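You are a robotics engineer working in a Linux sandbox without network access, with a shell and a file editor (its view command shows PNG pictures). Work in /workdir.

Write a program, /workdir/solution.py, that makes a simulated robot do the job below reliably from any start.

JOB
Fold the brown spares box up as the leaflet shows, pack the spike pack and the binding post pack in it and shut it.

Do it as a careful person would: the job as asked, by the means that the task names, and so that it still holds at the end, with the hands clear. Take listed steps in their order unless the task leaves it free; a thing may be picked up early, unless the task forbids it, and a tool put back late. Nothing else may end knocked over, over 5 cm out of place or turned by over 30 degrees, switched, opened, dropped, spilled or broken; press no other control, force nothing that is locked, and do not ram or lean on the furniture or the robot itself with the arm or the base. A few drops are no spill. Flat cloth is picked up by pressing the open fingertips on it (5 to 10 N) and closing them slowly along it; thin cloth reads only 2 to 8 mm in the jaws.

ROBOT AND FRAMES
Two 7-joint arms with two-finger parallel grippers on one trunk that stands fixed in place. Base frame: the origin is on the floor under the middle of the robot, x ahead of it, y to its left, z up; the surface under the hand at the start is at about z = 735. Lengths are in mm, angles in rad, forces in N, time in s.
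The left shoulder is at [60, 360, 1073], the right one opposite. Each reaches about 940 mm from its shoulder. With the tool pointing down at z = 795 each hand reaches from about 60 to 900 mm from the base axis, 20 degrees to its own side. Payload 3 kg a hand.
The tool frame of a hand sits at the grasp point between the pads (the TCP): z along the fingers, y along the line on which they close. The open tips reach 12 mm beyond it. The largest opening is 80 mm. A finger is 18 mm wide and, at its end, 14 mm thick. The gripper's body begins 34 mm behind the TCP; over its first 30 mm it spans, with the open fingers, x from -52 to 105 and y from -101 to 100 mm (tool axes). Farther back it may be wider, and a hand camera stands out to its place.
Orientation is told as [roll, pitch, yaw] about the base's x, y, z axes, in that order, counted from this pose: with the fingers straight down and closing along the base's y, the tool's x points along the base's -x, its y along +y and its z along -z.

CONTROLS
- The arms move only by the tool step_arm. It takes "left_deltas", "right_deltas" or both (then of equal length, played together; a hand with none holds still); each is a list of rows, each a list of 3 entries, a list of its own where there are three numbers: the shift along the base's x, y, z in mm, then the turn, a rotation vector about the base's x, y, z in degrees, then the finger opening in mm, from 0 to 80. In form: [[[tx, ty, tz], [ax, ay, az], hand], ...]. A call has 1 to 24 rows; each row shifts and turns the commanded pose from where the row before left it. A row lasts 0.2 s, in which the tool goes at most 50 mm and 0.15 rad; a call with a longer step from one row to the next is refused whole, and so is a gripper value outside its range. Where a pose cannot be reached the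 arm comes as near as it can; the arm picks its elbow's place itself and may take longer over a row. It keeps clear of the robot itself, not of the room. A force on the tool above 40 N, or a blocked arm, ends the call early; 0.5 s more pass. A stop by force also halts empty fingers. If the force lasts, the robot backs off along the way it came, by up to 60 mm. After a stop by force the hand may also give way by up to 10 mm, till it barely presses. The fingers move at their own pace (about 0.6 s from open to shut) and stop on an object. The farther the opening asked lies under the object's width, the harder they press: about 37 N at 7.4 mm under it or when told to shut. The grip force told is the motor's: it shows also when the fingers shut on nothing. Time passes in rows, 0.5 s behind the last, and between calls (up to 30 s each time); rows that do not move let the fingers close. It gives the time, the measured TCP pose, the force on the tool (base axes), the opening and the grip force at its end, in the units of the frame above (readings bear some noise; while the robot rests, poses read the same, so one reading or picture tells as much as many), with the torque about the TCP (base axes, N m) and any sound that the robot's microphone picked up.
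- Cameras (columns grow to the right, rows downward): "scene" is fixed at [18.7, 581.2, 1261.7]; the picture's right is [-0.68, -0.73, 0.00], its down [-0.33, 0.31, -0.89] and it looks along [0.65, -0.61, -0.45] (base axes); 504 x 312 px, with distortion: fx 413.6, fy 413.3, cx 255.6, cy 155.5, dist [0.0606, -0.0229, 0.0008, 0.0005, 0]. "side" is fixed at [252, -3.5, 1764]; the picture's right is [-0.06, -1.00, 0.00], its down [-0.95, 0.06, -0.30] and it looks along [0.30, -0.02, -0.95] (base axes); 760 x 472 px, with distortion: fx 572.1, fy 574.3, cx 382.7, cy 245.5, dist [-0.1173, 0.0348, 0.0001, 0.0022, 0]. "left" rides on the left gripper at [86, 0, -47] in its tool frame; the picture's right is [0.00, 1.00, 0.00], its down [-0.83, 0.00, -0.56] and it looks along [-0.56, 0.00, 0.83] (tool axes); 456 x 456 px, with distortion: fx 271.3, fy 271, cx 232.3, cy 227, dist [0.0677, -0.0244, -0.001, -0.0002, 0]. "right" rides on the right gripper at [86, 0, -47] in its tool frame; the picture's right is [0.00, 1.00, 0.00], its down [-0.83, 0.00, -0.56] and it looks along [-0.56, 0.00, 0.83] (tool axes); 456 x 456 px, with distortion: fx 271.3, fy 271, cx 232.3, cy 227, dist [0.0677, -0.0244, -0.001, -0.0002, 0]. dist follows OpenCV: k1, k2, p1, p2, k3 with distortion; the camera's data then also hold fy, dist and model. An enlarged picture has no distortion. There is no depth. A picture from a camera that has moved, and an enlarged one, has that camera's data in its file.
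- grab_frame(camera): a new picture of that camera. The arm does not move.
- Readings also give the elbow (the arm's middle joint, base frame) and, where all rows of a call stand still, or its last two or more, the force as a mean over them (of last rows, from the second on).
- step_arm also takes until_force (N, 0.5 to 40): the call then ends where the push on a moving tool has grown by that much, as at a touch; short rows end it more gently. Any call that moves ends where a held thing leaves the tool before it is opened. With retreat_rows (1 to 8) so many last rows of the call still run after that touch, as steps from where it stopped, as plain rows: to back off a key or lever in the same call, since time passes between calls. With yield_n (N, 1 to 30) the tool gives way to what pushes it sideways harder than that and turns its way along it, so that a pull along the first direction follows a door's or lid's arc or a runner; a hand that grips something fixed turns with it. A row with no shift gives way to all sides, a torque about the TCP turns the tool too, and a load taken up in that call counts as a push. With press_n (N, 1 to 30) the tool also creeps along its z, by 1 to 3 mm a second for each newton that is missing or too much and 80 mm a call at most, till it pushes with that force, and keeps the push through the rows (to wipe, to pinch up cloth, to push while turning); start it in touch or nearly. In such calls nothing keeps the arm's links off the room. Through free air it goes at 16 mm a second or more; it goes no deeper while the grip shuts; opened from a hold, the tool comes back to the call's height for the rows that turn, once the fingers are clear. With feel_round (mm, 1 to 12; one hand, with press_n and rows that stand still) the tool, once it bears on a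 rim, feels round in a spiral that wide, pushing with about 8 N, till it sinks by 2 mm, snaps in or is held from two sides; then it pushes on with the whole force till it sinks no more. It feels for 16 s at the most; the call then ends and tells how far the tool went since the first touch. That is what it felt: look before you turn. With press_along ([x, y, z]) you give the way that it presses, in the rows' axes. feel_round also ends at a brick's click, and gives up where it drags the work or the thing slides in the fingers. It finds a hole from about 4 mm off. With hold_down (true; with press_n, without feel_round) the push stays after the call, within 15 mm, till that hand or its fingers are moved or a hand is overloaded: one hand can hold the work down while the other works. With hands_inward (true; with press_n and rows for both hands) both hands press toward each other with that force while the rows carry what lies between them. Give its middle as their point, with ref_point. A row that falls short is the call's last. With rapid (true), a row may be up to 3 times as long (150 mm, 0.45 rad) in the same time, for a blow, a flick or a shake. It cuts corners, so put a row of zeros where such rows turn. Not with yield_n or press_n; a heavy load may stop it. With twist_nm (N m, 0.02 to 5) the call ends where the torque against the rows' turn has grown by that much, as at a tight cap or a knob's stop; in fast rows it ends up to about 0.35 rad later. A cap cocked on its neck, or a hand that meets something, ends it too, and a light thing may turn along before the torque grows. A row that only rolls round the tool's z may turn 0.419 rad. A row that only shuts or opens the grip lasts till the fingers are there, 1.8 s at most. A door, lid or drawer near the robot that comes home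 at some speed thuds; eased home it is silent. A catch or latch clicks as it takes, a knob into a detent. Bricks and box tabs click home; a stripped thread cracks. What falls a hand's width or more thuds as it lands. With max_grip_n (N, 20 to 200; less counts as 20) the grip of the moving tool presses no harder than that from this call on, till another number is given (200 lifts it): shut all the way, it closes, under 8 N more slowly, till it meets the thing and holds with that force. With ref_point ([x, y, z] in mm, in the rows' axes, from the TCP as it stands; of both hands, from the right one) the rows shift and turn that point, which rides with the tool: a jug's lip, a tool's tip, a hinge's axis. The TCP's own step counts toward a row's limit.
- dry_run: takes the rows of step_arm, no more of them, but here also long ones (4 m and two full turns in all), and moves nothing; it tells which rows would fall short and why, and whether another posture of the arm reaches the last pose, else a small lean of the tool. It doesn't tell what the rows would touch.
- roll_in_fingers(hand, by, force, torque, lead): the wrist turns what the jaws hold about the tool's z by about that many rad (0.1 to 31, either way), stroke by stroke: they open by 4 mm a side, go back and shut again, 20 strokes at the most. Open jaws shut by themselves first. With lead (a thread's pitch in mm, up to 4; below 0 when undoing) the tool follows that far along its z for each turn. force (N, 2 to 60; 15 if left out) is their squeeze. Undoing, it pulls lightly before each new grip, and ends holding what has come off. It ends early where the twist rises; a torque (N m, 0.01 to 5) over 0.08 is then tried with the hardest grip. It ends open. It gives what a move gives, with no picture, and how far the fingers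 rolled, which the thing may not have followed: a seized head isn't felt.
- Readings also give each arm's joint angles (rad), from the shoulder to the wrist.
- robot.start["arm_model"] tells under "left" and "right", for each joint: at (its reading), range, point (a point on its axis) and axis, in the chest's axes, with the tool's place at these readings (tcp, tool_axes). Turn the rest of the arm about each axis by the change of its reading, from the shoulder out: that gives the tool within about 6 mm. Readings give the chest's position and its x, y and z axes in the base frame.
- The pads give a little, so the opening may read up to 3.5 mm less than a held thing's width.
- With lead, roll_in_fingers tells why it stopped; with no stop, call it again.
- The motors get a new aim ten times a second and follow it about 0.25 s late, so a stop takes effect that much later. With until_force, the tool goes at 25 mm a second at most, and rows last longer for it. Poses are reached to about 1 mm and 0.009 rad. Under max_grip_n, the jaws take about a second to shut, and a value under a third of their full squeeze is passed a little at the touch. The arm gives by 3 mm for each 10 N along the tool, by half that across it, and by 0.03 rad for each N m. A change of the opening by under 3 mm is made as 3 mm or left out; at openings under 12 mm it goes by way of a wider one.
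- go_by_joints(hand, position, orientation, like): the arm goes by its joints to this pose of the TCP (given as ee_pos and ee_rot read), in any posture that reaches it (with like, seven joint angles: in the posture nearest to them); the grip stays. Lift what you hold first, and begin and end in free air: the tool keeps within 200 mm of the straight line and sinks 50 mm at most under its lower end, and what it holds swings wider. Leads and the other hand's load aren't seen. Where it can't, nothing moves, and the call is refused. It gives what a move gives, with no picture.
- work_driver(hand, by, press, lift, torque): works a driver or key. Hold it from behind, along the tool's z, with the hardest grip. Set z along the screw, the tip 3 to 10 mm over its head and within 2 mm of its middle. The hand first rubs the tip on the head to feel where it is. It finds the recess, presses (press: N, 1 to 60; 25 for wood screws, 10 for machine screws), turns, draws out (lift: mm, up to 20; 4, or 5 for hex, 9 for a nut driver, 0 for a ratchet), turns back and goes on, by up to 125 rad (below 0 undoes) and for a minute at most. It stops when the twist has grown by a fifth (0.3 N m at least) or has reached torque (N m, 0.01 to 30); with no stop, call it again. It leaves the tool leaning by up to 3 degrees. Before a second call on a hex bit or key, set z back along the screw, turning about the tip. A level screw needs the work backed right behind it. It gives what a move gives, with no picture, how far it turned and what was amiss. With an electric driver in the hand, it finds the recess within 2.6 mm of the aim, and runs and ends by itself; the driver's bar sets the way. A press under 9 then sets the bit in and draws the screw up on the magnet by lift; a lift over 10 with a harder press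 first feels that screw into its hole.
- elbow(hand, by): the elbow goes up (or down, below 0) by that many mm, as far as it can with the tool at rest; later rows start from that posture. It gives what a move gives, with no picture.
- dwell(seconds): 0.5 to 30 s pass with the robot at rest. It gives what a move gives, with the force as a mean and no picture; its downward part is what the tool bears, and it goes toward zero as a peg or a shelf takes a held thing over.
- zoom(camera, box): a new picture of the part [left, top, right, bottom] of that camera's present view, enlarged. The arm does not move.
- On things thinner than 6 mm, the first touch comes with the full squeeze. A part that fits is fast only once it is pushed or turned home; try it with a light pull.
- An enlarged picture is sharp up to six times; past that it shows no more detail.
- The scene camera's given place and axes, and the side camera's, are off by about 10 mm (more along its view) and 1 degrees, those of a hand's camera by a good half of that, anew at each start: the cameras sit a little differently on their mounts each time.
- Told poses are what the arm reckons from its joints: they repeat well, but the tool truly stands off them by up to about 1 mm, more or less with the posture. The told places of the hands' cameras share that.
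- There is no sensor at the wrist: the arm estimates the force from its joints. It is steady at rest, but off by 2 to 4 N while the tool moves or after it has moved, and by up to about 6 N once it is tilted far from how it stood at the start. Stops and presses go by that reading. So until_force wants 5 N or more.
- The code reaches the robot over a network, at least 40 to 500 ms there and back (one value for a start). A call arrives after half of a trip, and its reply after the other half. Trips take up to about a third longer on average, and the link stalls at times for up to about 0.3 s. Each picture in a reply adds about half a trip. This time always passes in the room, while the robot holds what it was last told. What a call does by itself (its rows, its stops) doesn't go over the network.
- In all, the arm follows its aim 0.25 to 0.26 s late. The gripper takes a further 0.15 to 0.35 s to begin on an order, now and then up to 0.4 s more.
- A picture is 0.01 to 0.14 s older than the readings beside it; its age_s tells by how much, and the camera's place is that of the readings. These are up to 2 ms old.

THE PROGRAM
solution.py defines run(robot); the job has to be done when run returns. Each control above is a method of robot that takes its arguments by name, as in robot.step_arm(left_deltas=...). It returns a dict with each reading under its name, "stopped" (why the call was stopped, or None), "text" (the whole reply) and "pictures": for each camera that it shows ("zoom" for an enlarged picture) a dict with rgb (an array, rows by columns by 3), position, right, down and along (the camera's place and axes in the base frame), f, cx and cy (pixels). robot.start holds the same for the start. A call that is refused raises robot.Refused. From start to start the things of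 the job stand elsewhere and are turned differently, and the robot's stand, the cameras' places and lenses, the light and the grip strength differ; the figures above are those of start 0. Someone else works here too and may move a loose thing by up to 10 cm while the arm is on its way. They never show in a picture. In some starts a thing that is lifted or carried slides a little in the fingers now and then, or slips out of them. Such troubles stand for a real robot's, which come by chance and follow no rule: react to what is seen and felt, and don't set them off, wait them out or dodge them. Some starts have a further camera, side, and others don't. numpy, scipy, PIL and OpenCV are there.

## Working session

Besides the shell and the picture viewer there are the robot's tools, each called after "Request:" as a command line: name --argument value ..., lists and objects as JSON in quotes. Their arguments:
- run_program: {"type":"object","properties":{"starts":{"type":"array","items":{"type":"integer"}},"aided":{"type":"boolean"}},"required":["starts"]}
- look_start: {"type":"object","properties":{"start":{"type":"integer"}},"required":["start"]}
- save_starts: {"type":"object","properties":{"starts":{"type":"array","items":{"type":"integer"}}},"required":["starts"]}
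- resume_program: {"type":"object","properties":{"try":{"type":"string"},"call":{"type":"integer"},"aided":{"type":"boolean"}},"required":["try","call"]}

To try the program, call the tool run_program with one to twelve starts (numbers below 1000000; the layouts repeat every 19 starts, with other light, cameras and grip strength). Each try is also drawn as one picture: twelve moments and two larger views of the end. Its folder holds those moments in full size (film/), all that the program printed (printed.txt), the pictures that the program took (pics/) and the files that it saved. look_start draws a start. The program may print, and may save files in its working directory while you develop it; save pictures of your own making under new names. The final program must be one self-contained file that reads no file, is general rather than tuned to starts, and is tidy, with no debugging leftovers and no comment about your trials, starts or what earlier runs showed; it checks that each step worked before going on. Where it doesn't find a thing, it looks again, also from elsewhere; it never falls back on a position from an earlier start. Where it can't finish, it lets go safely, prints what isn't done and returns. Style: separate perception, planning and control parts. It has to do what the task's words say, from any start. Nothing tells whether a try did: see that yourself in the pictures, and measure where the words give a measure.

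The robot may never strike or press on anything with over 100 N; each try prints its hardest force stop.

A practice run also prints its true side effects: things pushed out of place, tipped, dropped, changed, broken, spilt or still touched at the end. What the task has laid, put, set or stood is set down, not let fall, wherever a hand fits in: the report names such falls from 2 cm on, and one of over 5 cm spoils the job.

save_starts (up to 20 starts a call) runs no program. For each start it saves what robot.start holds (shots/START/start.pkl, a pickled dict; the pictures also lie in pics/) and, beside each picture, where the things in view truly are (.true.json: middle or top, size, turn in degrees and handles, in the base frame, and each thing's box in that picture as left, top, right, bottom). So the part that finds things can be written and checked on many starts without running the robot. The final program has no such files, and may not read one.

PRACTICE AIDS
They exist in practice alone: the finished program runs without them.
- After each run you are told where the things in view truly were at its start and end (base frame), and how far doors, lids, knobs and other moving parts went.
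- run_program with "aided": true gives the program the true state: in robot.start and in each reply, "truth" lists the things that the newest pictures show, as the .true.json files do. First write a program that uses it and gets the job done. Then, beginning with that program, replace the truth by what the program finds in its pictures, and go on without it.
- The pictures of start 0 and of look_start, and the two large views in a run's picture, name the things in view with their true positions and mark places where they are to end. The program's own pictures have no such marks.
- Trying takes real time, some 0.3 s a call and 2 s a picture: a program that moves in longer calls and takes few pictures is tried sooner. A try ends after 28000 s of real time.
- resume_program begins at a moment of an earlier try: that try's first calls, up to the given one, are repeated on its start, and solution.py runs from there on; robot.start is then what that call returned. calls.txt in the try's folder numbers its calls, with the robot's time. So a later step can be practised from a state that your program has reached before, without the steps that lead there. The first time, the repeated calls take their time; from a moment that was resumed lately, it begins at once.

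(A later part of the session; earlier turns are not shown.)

```bash
cd /workdir; ls; wc -l src/*.py
```

```text
__pycache__
build.py
core.py
ctx.py
e.py
ed.py
fb.py
fb2.py
jp.py
lay.py
lg.py
lib.py
lib_aided.py
mk.sh
mont.py
off.py
pics
runs
s7.py
sh.py
shots
sm.py
solution.py
src
src_077
src_080_oldorder
src_081
src_083
start0
surv.py
tones.py
v
wg.py
  206 src/a_model.py
  300 src/b_see.py
  465 src/c_plan.py
  192 src/d_ctl.py
  644 src/e_job.py
  101 src/z_dev.py
   13 src/zz_extra.py
 1921 total
```

```bash
cd /workdir; cat src/a_model.py src/c_plan.py
```

```text
"""Fold the brown spares box up, pack the spike pack and the binding post pack in it, and shut it.

Parts: geometry, the model of the box, perception (hand cameras), planning (poses and paths),
control (rows for the arms) and the job (steps, each checked by a look or by feel).

Box frame: origin in the middle of the box's floor, on the bench; Y toward the front wall, Z up.
Lengths are in mm, angles in degrees, forces in N.
"""
import itertools
import math
import re
from collections import namedtuple
from contextlib import suppress
from functools import partial

import cv2
import numpy as np
from scipy.optimize import least_squares
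from scipy.spatial.transform import Rotation

# ======================================================================== geometry

HANDS = ('left', 'right')
BENCH_Z = 735.0
SHOULDER = {'left': (60.0, 360.0), 'right': (60.0, -360.0)}
DOWN = np.diag([-1.0, 1.0, -1.0])
UP = np.array([0.0, 0.0, 1.0])
TIP = 12.0
FINGER_HALF_WIDTH = 9.0


def vec(*values):
    return np.array(values, float)


def sin(degrees):
    return math.sin(math.radians(degrees))


def cos(degrees):
    return math.cos(math.radians(degrees))


def wrap(degrees, period=360.0):
    return (degrees + period / 2) % period - period / 2


def rot(axis, degrees):
    axis = np.eye(3)['xyz'.index(axis)] if isinstance(axis, str) else np.asarray(axis, float)
    return cv2.Rodrigues(axis / np.linalg.norm(axis) * math.radians(degrees))[0]


Pose = namedtuple('Pose', 'position axes grip', defaults=(None, None, None))


class Place(namedtuple('Place', 'x y yaw')):
    """Where a thing lies on the bench."""

    @property
    def axes(self):
        return rot('z', self.yaw)

    @property
    def origin(self):
        return vec(self.x, self.y, BENCH_Z)

    def to_base(self, points):
        return np.asarray(points, float) @ self.axes.T + self.origin

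    def from_base(self, points):
        return (np.asarray(points, float) - self.origin) @ self.axes

    def carry(self, pose):
        """A tool pose that is given in this frame, in the base frame."""
        return Pose(None if pose.position is None else self.to_base(pose.position),
                    None if pose.axes is None else self.axes @ pose.axes, pose.grip)

    def toward(self, other, share):
        return Place(*(vec(*self) + share * (vec(*other) - vec(*self))))


BASE = Place(0.0, 0.0, 0.0)


def rectangle(x0, x1, y0, y1):
    return [(x0, y0), (x1, y0), (x1, y1), (x0, y1)]


def cuboid(xs, ys, zs):
    return np.array(list(itertools.product(xs, ys, zs)), float)


# ======================================================================== the box and the packs

CARD = 3.0
SIDE_X, FRONT_Y, BACK_Y, EAR_Y, WING_X = 91.5, 86.7, -86.0, 83.0, 87.0
WALL, WALL_TOP, INNER_WALL, LID, FLAP, WING = 51.3, 7.0, 48.3, 163.0, 43.0, 43.6
LID_Y = -137.0
FLAP_Y = LID_Y - LID
PACK_SIZE = {'spike pack': (70.0, 44.0, 22.0), 'binding post pack': (78.0, 48.0, 22.0)}

Panel = namedtuple('Panel', 'parent hinge outward outlines')


def side_name(sx):
    return 'far side' if sx > 0 else 'near side'


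def ear_name(sx, sy):
    return ('far' if sx > 0 else 'near') + (' front ear' if sy > 0 else ' back ear')


def wing_name(sx):
    return 'far wing' if sx > 0 else 'near wing'


def make_panels():
    """The flat blank: convex outlines, each panel hinged on one that is listed before it.

    The floor is hinged on the bench, so that the tray can be tipped onto its back wall."""
    top_y = FRONT_Y + WALL
    inner_y = top_y + WALL_TOP
    end_y = inner_y + INNER_WALL
    panels = {
        'floor': Panel('bench', (0, BACK_Y), (0, 1), [rectangle(-SIDE_X, SIDE_X, BACK_Y, FRONT_Y)]),
        'front wall': Panel('floor', (0, FRONT_Y), (0, 1), [rectangle(-93, 93, FRONT_Y, top_y)]),
        'wall top': Panel('front wall', (0, top_y), (0, 1), [rectangle(-89, 89, top_y, inner_y)]),
        'inner wall': Panel('wall top', (0, inner_y), (0, 1), [rectangle(-86, 86, inner_y, end_y),
                                                               rectangle(34, 67, end_y, end_y + 3),
                                                               rectangle(-67, -34, end_y, end_y + 3)]),
        'back wall': Panel('floor', (0, BACK_Y), (0, -1), [rectangle(-92, 92, LID_Y, BACK_Y)]),
        'lid': Panel('back wall', (0, LID_Y), (0, -1), [rectangle(-88, 88, FLAP_Y, LID_Y)]),
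        'flap': Panel('lid', (0, FLAP_Y), (0, -1),
                      [[(-82.5, FLAP_Y), (82.5, FLAP_Y), (70.5, FLAP_Y - FLAP), (-70.5, FLAP_Y - FLAP)]]),
    }
    ear = [(95, EAR_Y), (140.5, EAR_Y), (140.5, 122), (131.5, 143), (95, 143)]
    wing = [(WING_X, -145), (97, -147), (105, -152), (114, -163), (123, -177), (WING_X + WING, -192),
            (WING_X + WING, -279), (WING_X, -295)]
    for sx in (1, -1):
        panels[side_name(sx)] = Panel('floor', (sx * SIDE_X, 0), (sx, 0),
                                      [rectangle(sx * SIDE_X, sx * (SIDE_X + WALL), -84, 84)])
        panels[wing_name(sx)] = Panel('lid', (sx * WING_X, 0), (sx, 0), [[(sx * x, y) for x, y in wing]])
        for sy in (1, -1):
            panels[ear_name(sx, sy)] = Panel(side_name(sx), (0, sy * EAR_Y), (0, sy),
                                             [[(sx * x, sy * y) for x, y in ear]])
    return panels


PANELS = make_panels()


def panel_frames(folds):
    """For each panel the turn and shift that take it from the flat blank to these crease angles."""
    frames = {}
    for name, panel in PANELS.items():
        turn = rot((panel.outward[1], -panel.outward[0], 0), folds[name])
        hinge = vec(*panel.hinge, CARD / 2)
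        axes, shift = frames.get(panel.parent, (np.eye(3), np.zeros(3)))
        frames[name] = (axes @ turn, axes @ (hinge - turn @ hinge) + shift)
    return frames


def panel_solids(place, folds):
    """The corners of each convex piece of card, in the base frame."""
    for name, (axes, shift) in panel_frames(folds).items():
        for outline in PANELS[name].outlines:
            corners = vec(*[(x, y, z) for x, y in outline for z in (0, CARD)])
            yield place.to_base(corners @ axes.T + shift)


def make_rim_samples(spacing=4.0):
    """Points on both rims of every panel: panel number, point, direction of the rim, the two faces' normals."""
    rows = []
    for number, panel in enumerate(PANELS.values()):
        for outline in panel.outlines:
            corners = vec(*[(x, y, 0) for x, y in outline])
            for a, b in zip(corners, np.roll(corners, -1, axis=0)):
                length = np.linalg.norm(b - a)
                along = (b - a) / length
                cut = np.cross(along, UP)
                cut *= np.sign(cut @ (a - corners.mean(axis=0)))
                for s, face in itertools.product(np.arange(3.0, length - 2.9, spacing), (0, 1)):
                    rows.append((number, a + s * along + face * CARD * UP, along, cut, (2 * face - 1) * UP))
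    return [np.array(column) for column in zip(*rows)]


RIM_PANEL, RIM_POINT, RIM_ALONG, RIM_CUT, RIM_FACE = make_rim_samples()


def rim_frames(place, folds, which):
    """The turn and shift, into the base frame, of the rim samples with these numbers."""
    frames = panel_frames(folds)
    axes = place.axes @ np.array([frames[name][0] for name in PANELS])
    shifts = place.to_base([frames[name][1] for name in PANELS])
    return axes[RIM_PANEL[which]], shifts[RIM_PANEL[which]]


def turned(axes, vectors):
    return np.einsum('nij,nj->ni', axes, vectors)


def rim_points(place, folds, which):
    axes, shifts = rim_frames(place, folds, which)
    return turned(axes, RIM_POINT[which]) + shifts


# ======================================================================== planning

Stroke = namedtuple('Stroke', 'poses step turn push rest wait guard in_air',
                    defaults=(40.0, 8.0, None, 0, 0.0, None, False))
Stroke.__doc__ = """Poses walked in one go, at most step mm and turn degrees a row.

push: the force that the tool is to put on the work; rest: still rows behind them; wait: seconds behind them;
guard: the force that ends the stroke; in_air: it ends clear of everything."""

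REACH = 765.0
ROOM_TO_DRIFT = 22.0
FINGER = 15.0
CREEP_TIME = 8.0
FIRST_BEND = 35.0
PINCH_HEIGHT = 14.5
WING_Y = -216.0
WALL_HEIGHT = WALL + CARD
TRAY_LENGTH = FRONT_Y - BACK_Y + CARD


def flight(*poses, step=40.0):
    return Stroke(poses, step, in_air=True)


def gripping(opening, rest=0, wait=0.0):
    return Stroke([Pose(grip=opening)], rest=rest, wait=wait)


def tool(point, axes, grip=None, at=(0, 0, TIP)):
    """The pose that puts this point of the tool, by default the middle between its tips, on that point."""
    return Pose(vec(*point) - axes @ vec(*at), axes, grip)


def outward(hand, lean=0.0):
    """Fingers down and closing along X; the camera, and the lean, are away from the other hand."""
    sign = -1 if hand == 'left' else 1
    return rot('x', sign * lean) @ rot('z', sign * 90) @ DOWN


def ray(angle):
    """The direction, as (inward, up), of a panel that is folded by this angle."""
    return vec(-cos(angle), sin(angle))


def outer_face(*links):
    """The spot on the outside of a chain of panels; each link is (length, fold)."""
    spot, angle = vec(0, CARD / 2), 0.0
    for length, fold in links:
        angle += fold
        spot = spot + length * ray(angle)
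    return spot + CARD / 2 * ray(angle - 90)


def stretch(hand, point):
    return math.dist(SHOULDER[hand], point[:2])


class Crease(namedtuple('Crease', 'hinge inward length axes behind opening started', defaults=(14.0, 50.0, 9.0))):
    """A crease on the bench and a hand that closes across it. Spots are (inward of the hinge, up).

    In the first bend the inner finger stands so far behind the crease. Once the panel is seen to have started
    by so many degrees, it is folded on with this opening."""

    def outer_pad(self, spot, opening, tilt=0.0):
        inward = vec(*self.inward, 0)
        turn = rot(np.cross(UP, inward), tilt)
        middle = vec(*self.hinge, spot[1]) + inward * spot[0] + turn @ inward * opening / 2
        return tool(middle, turn @ self.axes, opening)

    def inner_pad(self, spot, opening):
        return self.outer_pad((spot[0] - opening, spot[1]), opening)

    def hover(self, height=70.0):
        return self.outer_pad((-self.length - 7, height), self.length + 14)


def side_crease(sx):
    return Crease((sx * SIDE_X, 20), (-sx, 0), WALL, outward('right'), behind=11.0, opening=80.0, started=7.0)


def wing_crease(sx):
    return Crease((sx * WING_X, WING_Y), (-sx, 0), WING, outward('right'), started=11.5)


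FLAP_CREASE = Crease((0, FLAP_Y), (0, 1), FLAP, DOWN)
INNER_WALL_CREASE = Crease((0, 141.5), (0, -1), 51.8, DOWN)

Hold = namedtuple('Hold', 'hand spot lean opening force')
INNER_WALL_HOLD = Hold('left', (0, 163, CARD), 5, 70, 21.0)
EARS_HOLD = Hold('right', (0, -125, CARD), 8, 80, 18.0)
STANDING_HOLD = Hold('left', (0, -120, TRAY_LENGTH), 45, 80, 25.0)
LOOKOUT = {'left': tool((0, 140, 170), outward('left'), 80), 'right': tool((0, -225, 190), outward('right'), 80)}
HIGH_LOOKOUT = {'left': tool((0, 130, 300), outward('left'), 80), 'right': tool((0, -220, 300), outward('right'), 80)}
TRAY_LOOKOUT = tool((0, 40, 150), outward('left'), 80)
WING_LOOKOUT = tool((0, -310, 150), outward('right', 4), 80)
LID_LOOKOUT = tool((-130, 110, 150), rot('z', -45) @ rot('y', -25) @ DOWN, 80)
BEHIND_LID = tool((0, -370, 270), outward('right', 25), 72)
SEARCH_POINTS = ((420, 190), (560, 260), (560, 60), (330, 280), (330, 40), (680, 200))
SURVEY_POINTS = (((420, 190, 270), (420, -220, 270)), ((560, 120, 270), (560, -300, 270)),
                 ((330, 100, 300), (330, -320, 300)))
CALIBRATION_POSES = ((tool((-90, 150, 130), DOWN), tool((-60, -200, 150), DOWN)),
                     (tool((-40, 120, 250), outward('left')), tool((0, -150, 120), outward('right'))),
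                     (tool((-40, 130, 130), outward('left')), LOOKOUT['right']))


FRONT_RAISED, FRONT_LOCKED = (51, 33, 6), (90, 88, 92)
FRONT_UNROLLED = ((0, 0, 0), (8, 8, 5), (25, 15, 5), (50, 10, 6), FRONT_RAISED)
FRONT_ROLLED = (FRONT_RAISED, (52, 55, 10), (52, 57, 50), FRONT_LOCKED)
TRAY_STATES = [(tilt, wall, 0) for wall in range(0, 91, 10) for tilt in {0, wall}]
LID_STATES = [(0, wall, lid) for wall, lid in ((37, 0), (48, 0), (52, 14), (50, 28), (50, 42), (53, 57), (68, 60),
                                               (83, 65), (85, 75), (87, 84), (88, 93))]


def hold_pose(hold, height):
    """The open fingertips this high over the card."""
    return tool(hold.spot + (FINGER_HALF_WIDTH * sin(hold.lean) + height) * UP, outward(hold.hand, hold.lean),
                hold.opening)


def slide_poses(height):
    return {'left': tool((-35, 160, height), outward('left'), 40), 'right': tool((0, -120, height), outward('right'), 40)}


def work_place(place, edge, reaches):
    """The nearest square place at which the hands reach these points, clear of the bench's edge or well over it."""
    x = edge + 170 if edge + 170 <= 620 else edge + 113
    rows = np.arange(-400.0, 200.0, 2.0)
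    excess = [max(REACH, *[stretch(hand, (x + dx, y + dy)) for hand, dx, dy in reaches]) for y in rows]
    return Place(x, float(rows[np.argmin(10 * vec(*excess) + np.abs(rows - place.y))]), 0.0)


TRAY_REACHES = (('right', 113, 20), ('left', 110, 116), ('left', 24, 12))
LID_REACHES = (('left', 0, -128), ('right', 112, WING_Y))


def plan_first_bend(crease):
    """Lift a flat panel's edge: one pad on the edge, the other finger pressing behind the crease, and tilt.

    The grip stays as it is all the way up: fingers that move under this load jerk the edge off the pad."""
    length, opening = crease.length, crease.length + crease.behind
    crease = crease._replace(hinge=vec(*crease.hinge) + crease.inward)
    inward = vec(*crease.inward, 0)
    push = 7.5 * inward - 18 * UP
    wrist_give = 1.3 if crease.inward[0] >= 0 else 0.6

    def beside(gap, height):
        return crease.outer_pad((-length - gap, height), opening, -2)

    def pinch(angle):
        edge = outer_face((length, angle))
        rise, run = edge[1] - CARD, crease.behind + FINGER - edge[0]
        span = math.hypot(rise, run) - FINGER
        tilt = math.degrees(math.atan2(rise, run if rise > 0 else opening))
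        return Pose(crease.outer_pad(edge + (0, 0.9), span, tilt).position,
                    crease.outer_pad(edge, span, tilt + wrist_give).axes)

    top = pinch(FIRST_BEND).position
    return [flight(beside(6, 45), beside(6, 8), step=25),
            Stroke([beside(6, 0.5), beside(0, 0.5)], 3),
            Stroke([pinch(0)], 3, push=push),
            gripping(opening - 6, rest=1),
            Stroke([pinch(angle) for angle in np.linspace(0, FIRST_BEND, 5)[1:]], 3, 2, push=push, rest=3),
            Stroke([Pose(top + 3 * UP - 2 * inward), Pose(top + 4 * UP - 12 * inward)], 4),
            gripping(min(opening + 14, 80), rest=2)]


def plan_fold(crease, now, top):
    """Sweep a bent panel over with the outer pad and keep it there, as the card springs back a good third."""
    length = crease.length

    def spot(angle):
        if angle <= 90:
            return outer_face((length - 3.5 * math.sqrt(abs(cos(angle))), angle)) - (0, 7)
        return outer_face((length - 7 - 5 * min(1.0, (angle - 90) / 60), angle))

    def pad(place, tilt=0.0):
        return crease.outer_pad(place, crease.opening, tilt)

    first = max(14.0, now - 12)
    outside = (min(spot(first)[0], outer_face((length, now))[0]) - 8, spot(first)[1] - (2 if first < 20 else 0))
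    rising = [pad(spot(angle), -3) for angle in np.linspace(first, 82, 8)] if first < 82 else []
    return [flight(pad((outside[0], length + 18), -3), pad((outside[0], outside[1] + 16), -3), step=20),
            Stroke([pad(outside, -3)] + rising, 4),
            Stroke([pad(spot(angle)) for angle in np.linspace(90, min(top, 140), 6)], 5),
            Stroke([pad(spot(angle)) for angle in np.linspace(min(top, 140), top, 4)], 0.7, wait=CREEP_TIME),
            flight(*[pad(spot(angle)) for angle in np.arange(top, 89, -12)], pad((-22, length - 9)),
                   pad((-42, length - 12)), pad((-42, length + 28)), step=9)]


def ear_pose(hand, sx, sy, inward, beyond, opening=48, height=17):
    return tool((sx * (SIDE_X - inward), sy * (84 + beyond), height), outward(hand), opening)


def plan_ear(hand, sx, sy):
    """Turn an ear in with the outer pad, then pinch it against its side with the other one.

    A back ear is pinched closer: if it stood out behind, the back wall would jam under it."""
    def at(*spots):
        return [ear_pose(hand, sx, sy, *spot) for spot in spots]

    return [flight(*at((-18, 32, 64, 80), (-18, 32, 64)), step=25),
            Stroke(at((4, 40), (42, 40), (58, 24), (62, 6)), 7),
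            Stroke(at((58, 66), (-6, 66)), 15),
            Stroke(at((-6, 40), (-2, 14), (9, -2), (10, -24)), 7),
            gripping(27 if sy > 0 else 23, wait=CREEP_TIME),
            gripping(48, rest=2),
            flight(*at((10, -10), (10, 22), (10, 22, 48, 80)), step=12)]


def side_grip_pose(x, height, grip=None):
    return tool((x, -55, height), outward('right', 18), grip)


def plan_side_grip():
    """Take the near side and bear down on it."""
    at = side_grip_pose
    return [flight(at(-95, 85, 44), at(-95, 40), step=25), Stroke([at(-SIDE_X, 28)], 8),
            gripping(16, rest=3), gripping(0, rest=5), Stroke([at(-SIDE_X, 23)], 3, rest=2)]


def front_crease(x):
    return Crease((x, FRONT_Y), (0, -1), WALL, DOWN)


def on_inner_wall(wall, top, inner, radius):
    return outer_face((WALL, wall), (WALL_TOP, top), (radius, inner))


def plan_front_wall():
    """Ramp the front wall up by the inner wall's end, and bend the inner wall inward."""
    def pad(wall, bend, radius, tilt=0.0, x=24, short=0.0):
        spot = on_inner_wall(wall, bend / 2, bend / 2, radius) - short * ray(90 - tilt)
        return front_crease(x).outer_pad(spot, 70, -tilt)

    def low(inward, height):
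        return front_crease(0).outer_pad((inward, height), 70, -3)

    under_end = [pad(wall, bend, INNER_WALL, tilt, 0, 9) for wall, bend, tilt in
                 ((2, 20, 6), (7, 28, 15), (13, 34, 24), (20, 38, 25))]
    on_face = [pad(*args) for args in ((30, 42, 39, 25, 0), (40, 44, 38, 20, 8), (52, 46, 37, 10, 16), (62, 48, 36),
                                       (72, 48, 36), (85, 48, 36))]
    return [flight(low(-114, 20), step=25),
            Stroke([low(-114, 1.5), low(-104, 1.5)], 5),
            Stroke(under_end + on_face, 5),
            Stroke([pad(90, bend, 36) for bend in (55, 70, 85)], 5, wait=6),
            Stroke([pad(wall, bend, 36) for wall, bend in ((80, 70), (60, 55), (40, 35))], 12),
            flight(front_crease(24).inner_pad((-75, 125), 50), step=25)]


def closing(spot, slack):
    """The inner finger on this spot of the inner wall, the outer one on the front wall."""
    return Stroke([front_crease(24).inner_pad(spot, spot[0] + slack)], 4, rest=2)


def plan_roll_over():
    """Roll the inner wall over with the inner finger till the outer one backs the front wall."""
    crease = front_crease(24)
    by_heel = [crease.inner_pad(on_inner_wall(*args) - (FINGER, 0), 50) for args in
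               ((45, 38, 7, 36), (55, 44, 8, 36), (70, 53, 9, 36), (85, 64, 11, 37), (90, 72, 13, 37))]
    return [flight(crease.inner_pad((-75, 125), 50), crease.inner_pad((-75, 72), 50), step=25),
            Stroke(by_heel + [crease.inner_pad(on_inner_wall(90, 83, 15, 23), 50)], 5),
            *[closing(on_inner_wall(90, *args), 1.5) for args in ((93.5, 16.5, 25), (100, 25, 28))]]


def plan_take_over():
    """With the inner wall rolled over already: push the front wall up and bring the inner finger over it."""
    def pad(inward, height, opening=80):
        return front_crease(24).outer_pad((inward, height), opening)

    return [flight(pad(-60, 100), pad(-60, 36), step=25),
            Stroke([pad(-36, 36), pad(-16, 42), pad(-1.5, 45), pad(-1.5, 51)], 5),
            *[Stroke([pad(-1.5, 51, opening)], 4, rest=2) for opening in (66, 54, 44, 37)]]


def plan_fold_down():
    """Close the fingers step by step on their way down, till the tabs meet the floor."""
    return [*[closing(on_inner_wall(90, 98, *args), 2.5) for args in ((26, 33), (35, 39), (46, 42), (55, 42))],
            *[Stroke([wall_pinch(PINCH_HEIGHT, opening, 0, opening)], 4, rest=3) for opening in (22, 17, 12)]]


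def wall_pinch(height, span=10.0, tilt=1.0, grip=0.0):
    """The outer pad on the front wall, with the fingers this far apart."""
    return front_crease(24).outer_pad((-1.5, height), span, tilt)._replace(grip=grip)


def plan_tab_nudge(span):
    """Grip anew and rock outward: that lifts the tabs off the floor, and the walls close by a few mm."""
    return [Stroke([wall_pinch(PINCH_HEIGHT, span, -3, span + 3)], 4, rest=2),
            Stroke([wall_pinch(PINCH_HEIGHT, span, 3, span + 3)], 4, 4),
            gripping(0, rest=4),
            Stroke([wall_pinch(PINCH_HEIGHT + 1, span - closed, tilt) for closed, tilt in ((1, -1), (3, -6))], 4, 2, rest=4)]


def plan_tab_push():
    return [Stroke([wall_pinch(PINCH_HEIGHT, 10, tilt)], 4, 2, rest=3) for tilt in (-2, 3)] + [
        Stroke([wall_pinch(height)], 2, rest=3) for height in (11, 8, 5, 2, -1)]


def plan_front_grip(height):
    return [flight(wall_pinch(62, grip=44), step=25), Stroke([wall_pinch(height, grip=44)], 8, guard=14),
            gripping(16, rest=3), gripping(0, rest=4), Stroke([wall_pinch(height)], push=-20 * UP, step=3, rest=2)]


def seating_pose(height):
    return tool((0, EAR_Y, height), DOWN, 0)


def tray_pose(tilt, height=20.0, grip=None):
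    """Across the front wall, at this height over the floor, with the tray tipped about the back wall's crease."""
    turn, hinge = rot('x', tilt), vec(0, BACK_Y, CARD / 2)
    return tool(hinge + turn @ (vec(0, EAR_Y, height) - hinge), turn @ DOWN, grip)


def plan_tray_grip(tilt):
    return [flight(tray_pose(tilt, 65, 44), step=25), Stroke([tray_pose(tilt)], 8, guard=14),
            gripping(16, rest=2), gripping(0, rest=2)]


def plan_tipping(tilt, goal):
    """Turn the tray about the back wall's crease; the bench keeps the back wall and the lid level."""
    return [Stroke([tray_pose(tilt)], 6, 1),
            Stroke([tray_pose(angle) for angle in np.linspace(tilt, goal, 16)[1:]], 10, 3.1, rest=2)]


def on_lid(wall, lid, radius=LID):
    """A point in the middle of the lid's outside."""
    inward, up = outer_face((BACK_Y - LID_Y, wall), (radius, lid))
    return vec(0, BACK_Y + inward, up)


def wall_top_pose(height, lean=30.0):
    return tool((0, 92, height), outward('left', lean), 40, at=(FINGER_HALF_WIDTH, 0, TIP))


def plan_wall_top_hold():
    return [flight(wall_top_pose(110), wall_top_pose(60), step=25), Stroke([wall_top_pose(48)], 3)]


def lid_push(point, tilt, overlap=0.0, yaw=85.0, edge=FINGER_HALF_WIDTH):
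    """One finger of the open hand on this point of the lid, with the other one a little off the lid."""
    axes = rot('x', tilt) @ rot('z', yaw) @ rot('x', -4) @ DOWN
    return tool(point, axes, 72, at=(-edge, (72 + FINGER) / 2, TIP - overlap))


def plan_lid_raise():
    """Push the lid from behind till the back wall stands."""
    by_end = [lid_push(on_lid(wall, lid, 162), lean, 12) for wall, lid, lean in
              ((16, 10, 45), (23, 14, 41), (33, 17, 33), (46, 21, 23))]
    by_face = [lid_push(on_lid(*args), 15) for args in ((55, 25, 148), (68, 28, 140), (80, 30, 125), (90, 35, 110))]
    return [flight(lid_push((0, -340, 200), 30), lid_push((0, -312, 92), 45, 12), step=25),
            Stroke(by_end + by_face, 10)]


def near_hinge(angle, yaw=85.0, edge=FINGER_HALF_WIDTH):
    return lid_push(on_lid(89.5, angle - 89.5, 67 + edge), 22, 0, yaw, edge)


def plan_lid_takeover():
    """Slide down the lid to near its hinge, while the box still has its stop."""
    return [Stroke([near_hinge(128)], 5, 3)]


def plan_lid_lowering():
    """Bring the lid down till its wings are in, and turn the hand about its fingertip, as sliding drags the box."""
    return [Stroke([near_hinge(angle) for angle in range(134, 159, 6)], 5),
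            Stroke([near_hinge(158, yaw, 0) for yaw in np.linspace(85, 0, 12)], 8, rest=1, in_air=True)]


def straddle(tilt, y=-89.5, height=44.0):
    """One finger backs the back wall; the other, on the lid, sets how far it is down."""
    return tool((0, y, height), rot('x', tilt) @ DOWN, 72, at=(0, -36, TIP))


def flap_push(y, height, lean):
    return tool((0, y, height), outward('left', lean), 40, at=(-FINGER_HALF_WIDTH, 0, TIP))


def plan_flap_sweep(tilt):
    """The right hand sets the lid's height; the left one sweeps the flap's tip behind the front wall."""
    sweep = [flap_push(*args) for args in ((100, 66, 0), (92, 64, 3), (84, 62, 8), (78, 61, 12), (73, 61, 12))]
    return [('right', [Stroke([straddle(29, -95, 43), straddle(29), straddle(tilt)], 3, 3)]),
            ('left', [flight(flap_push(118, 110, 0), flap_push(112, 68, 0), step=25), Stroke(sweep, 3)])]


def plan_tucking():
    """The right hand lets the lid down, and the left one leaves the flap once its tip is behind the front wall."""
    return [('right', [Stroke([straddle(tilt)], turn=2) for tilt in (21, 17)]),
            ('left', [Stroke([flap_push(90, 64, 12)], 6)]),
            ('right', [Stroke([straddle(tilt)], turn=2) for tilt in (13, 9, 6)]),
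            ('left', [flight(flap_push(130, 130, 12), step=30)]),
            ('right', [flight(straddle(6, -96, 52), step=4), flight(straddle(6, -96, 150))])]


def spot_in_box(others):
    """The corner of the floor that lies farthest from the packs that are in the box."""
    spots = [vec(x, y, 0) for y in (20, -31) for x in (31, -31)]
    return max(spots, key=lambda spot: min((math.dist(spot, other) for other in others), default=0))


def leaves_room_for_lid(points):
    """Whether these points lie inside of where the wings and the flap come down."""
    return bool(np.all(np.abs(points[:, :2] - (0, -6)) < (80, 76)))


def pack_pose(place, height, grip=None):
    """The left hand across a pack at this place. It leans toward its shoulder where the pack is far from it."""
    away = vec(*place[:2]) - SHOULDER['left']
    lean = rot((away[1], -away[0], 0), float(np.clip((np.linalg.norm(away) - REACH) / 4.5, 0, 22)))
    return tool((place.x, place.y, height), lean @ rot('z', place.yaw) @ DOWN, grip)


def grasp_height(place, opening):
    """How high the middle of the tips has to stay for the lower finger to clear the bench."""
    rise = np.abs(pack_pose(place, 0).axes[2, :2]) @ (FINGER_HALF_WIDTH, opening / 2 + FINGER)
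    return float(np.clip(rise + 1.5, 6, 15))


def facing_robot(place):
    """Of the two ways to name a pack's turn, the one with which the camera is toward the robot or the left."""
    return place._replace(yaw=wrap(place.yaw + 30, 180) - 30)


def gap_to(area, points):
    """How far these points stay outside a rectangle (half width, from, to); below 0 inside."""
    half, low, high = area
    return np.maximum(np.abs(points[..., 0]) - half, np.maximum(low - points[..., 1], points[..., 1] - high)).min(axis=-1)


BLANK_AREAS = ((155, -355, 155), (105, -355, 208))
FOLDING_AREAS = ((178, -380, 172), (105, -380, 232))
TRAY_AREA = (130, -380, 128)


def room_needed(now, tray_place, lid_place):
    """The areas, each with its frame, that the card and the fingers will pass over."""
    shares = np.linspace(0, 1, 6)
    return ([(now.toward(tray_place, share), area) for share in shares for area in BLANK_AREAS]
            + [(tray_place, area) for area in FOLDING_AREAS]
            + [(tray_place.toward(lid_place, share), TRAY_AREA) for share in shares])


def pack_rim(name, place):
    length, width, _ = PACK_SIZE[name]
    return place.to_base(cuboid(np.linspace(-length / 2, length / 2, 4), (-width / 2, 0, width / 2), (0,)))


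def room_left(rims, needed):
    return np.min([gap_to(area, frame.from_base(rims)) for frame, area in needed], axis=0)


def parking_place(name, place, needed, bench, others, farthest):
    """The nearest place for a pack that is out of the way, within reach, and with room for the hand round it."""
    places = [Place(x, y, yaw) for x in np.arange(bench.edge + 60, farthest, 12.0)
              for y in np.arange(-100.0, 460.0, 12.0) for yaw in (0.0, -90.0)]
    centres = vec(*[p[:2] for p in places])
    margins = [room_left(np.array([pack_rim(name, p) for p in places]), needed) - 18,
               REACH - 15 - np.linalg.norm(centres - SHOULDER['left'], axis=1),
               bench.room(centres) - 125,
               *[np.linalg.norm(centres - other[:2], axis=1) - 115 for other in others]]
    cost = np.linalg.norm(centres - place[:2], axis=1) - 20 * np.minimum(margins, 0).sum(axis=0)
    return places[int(np.argmin(cost))]
```

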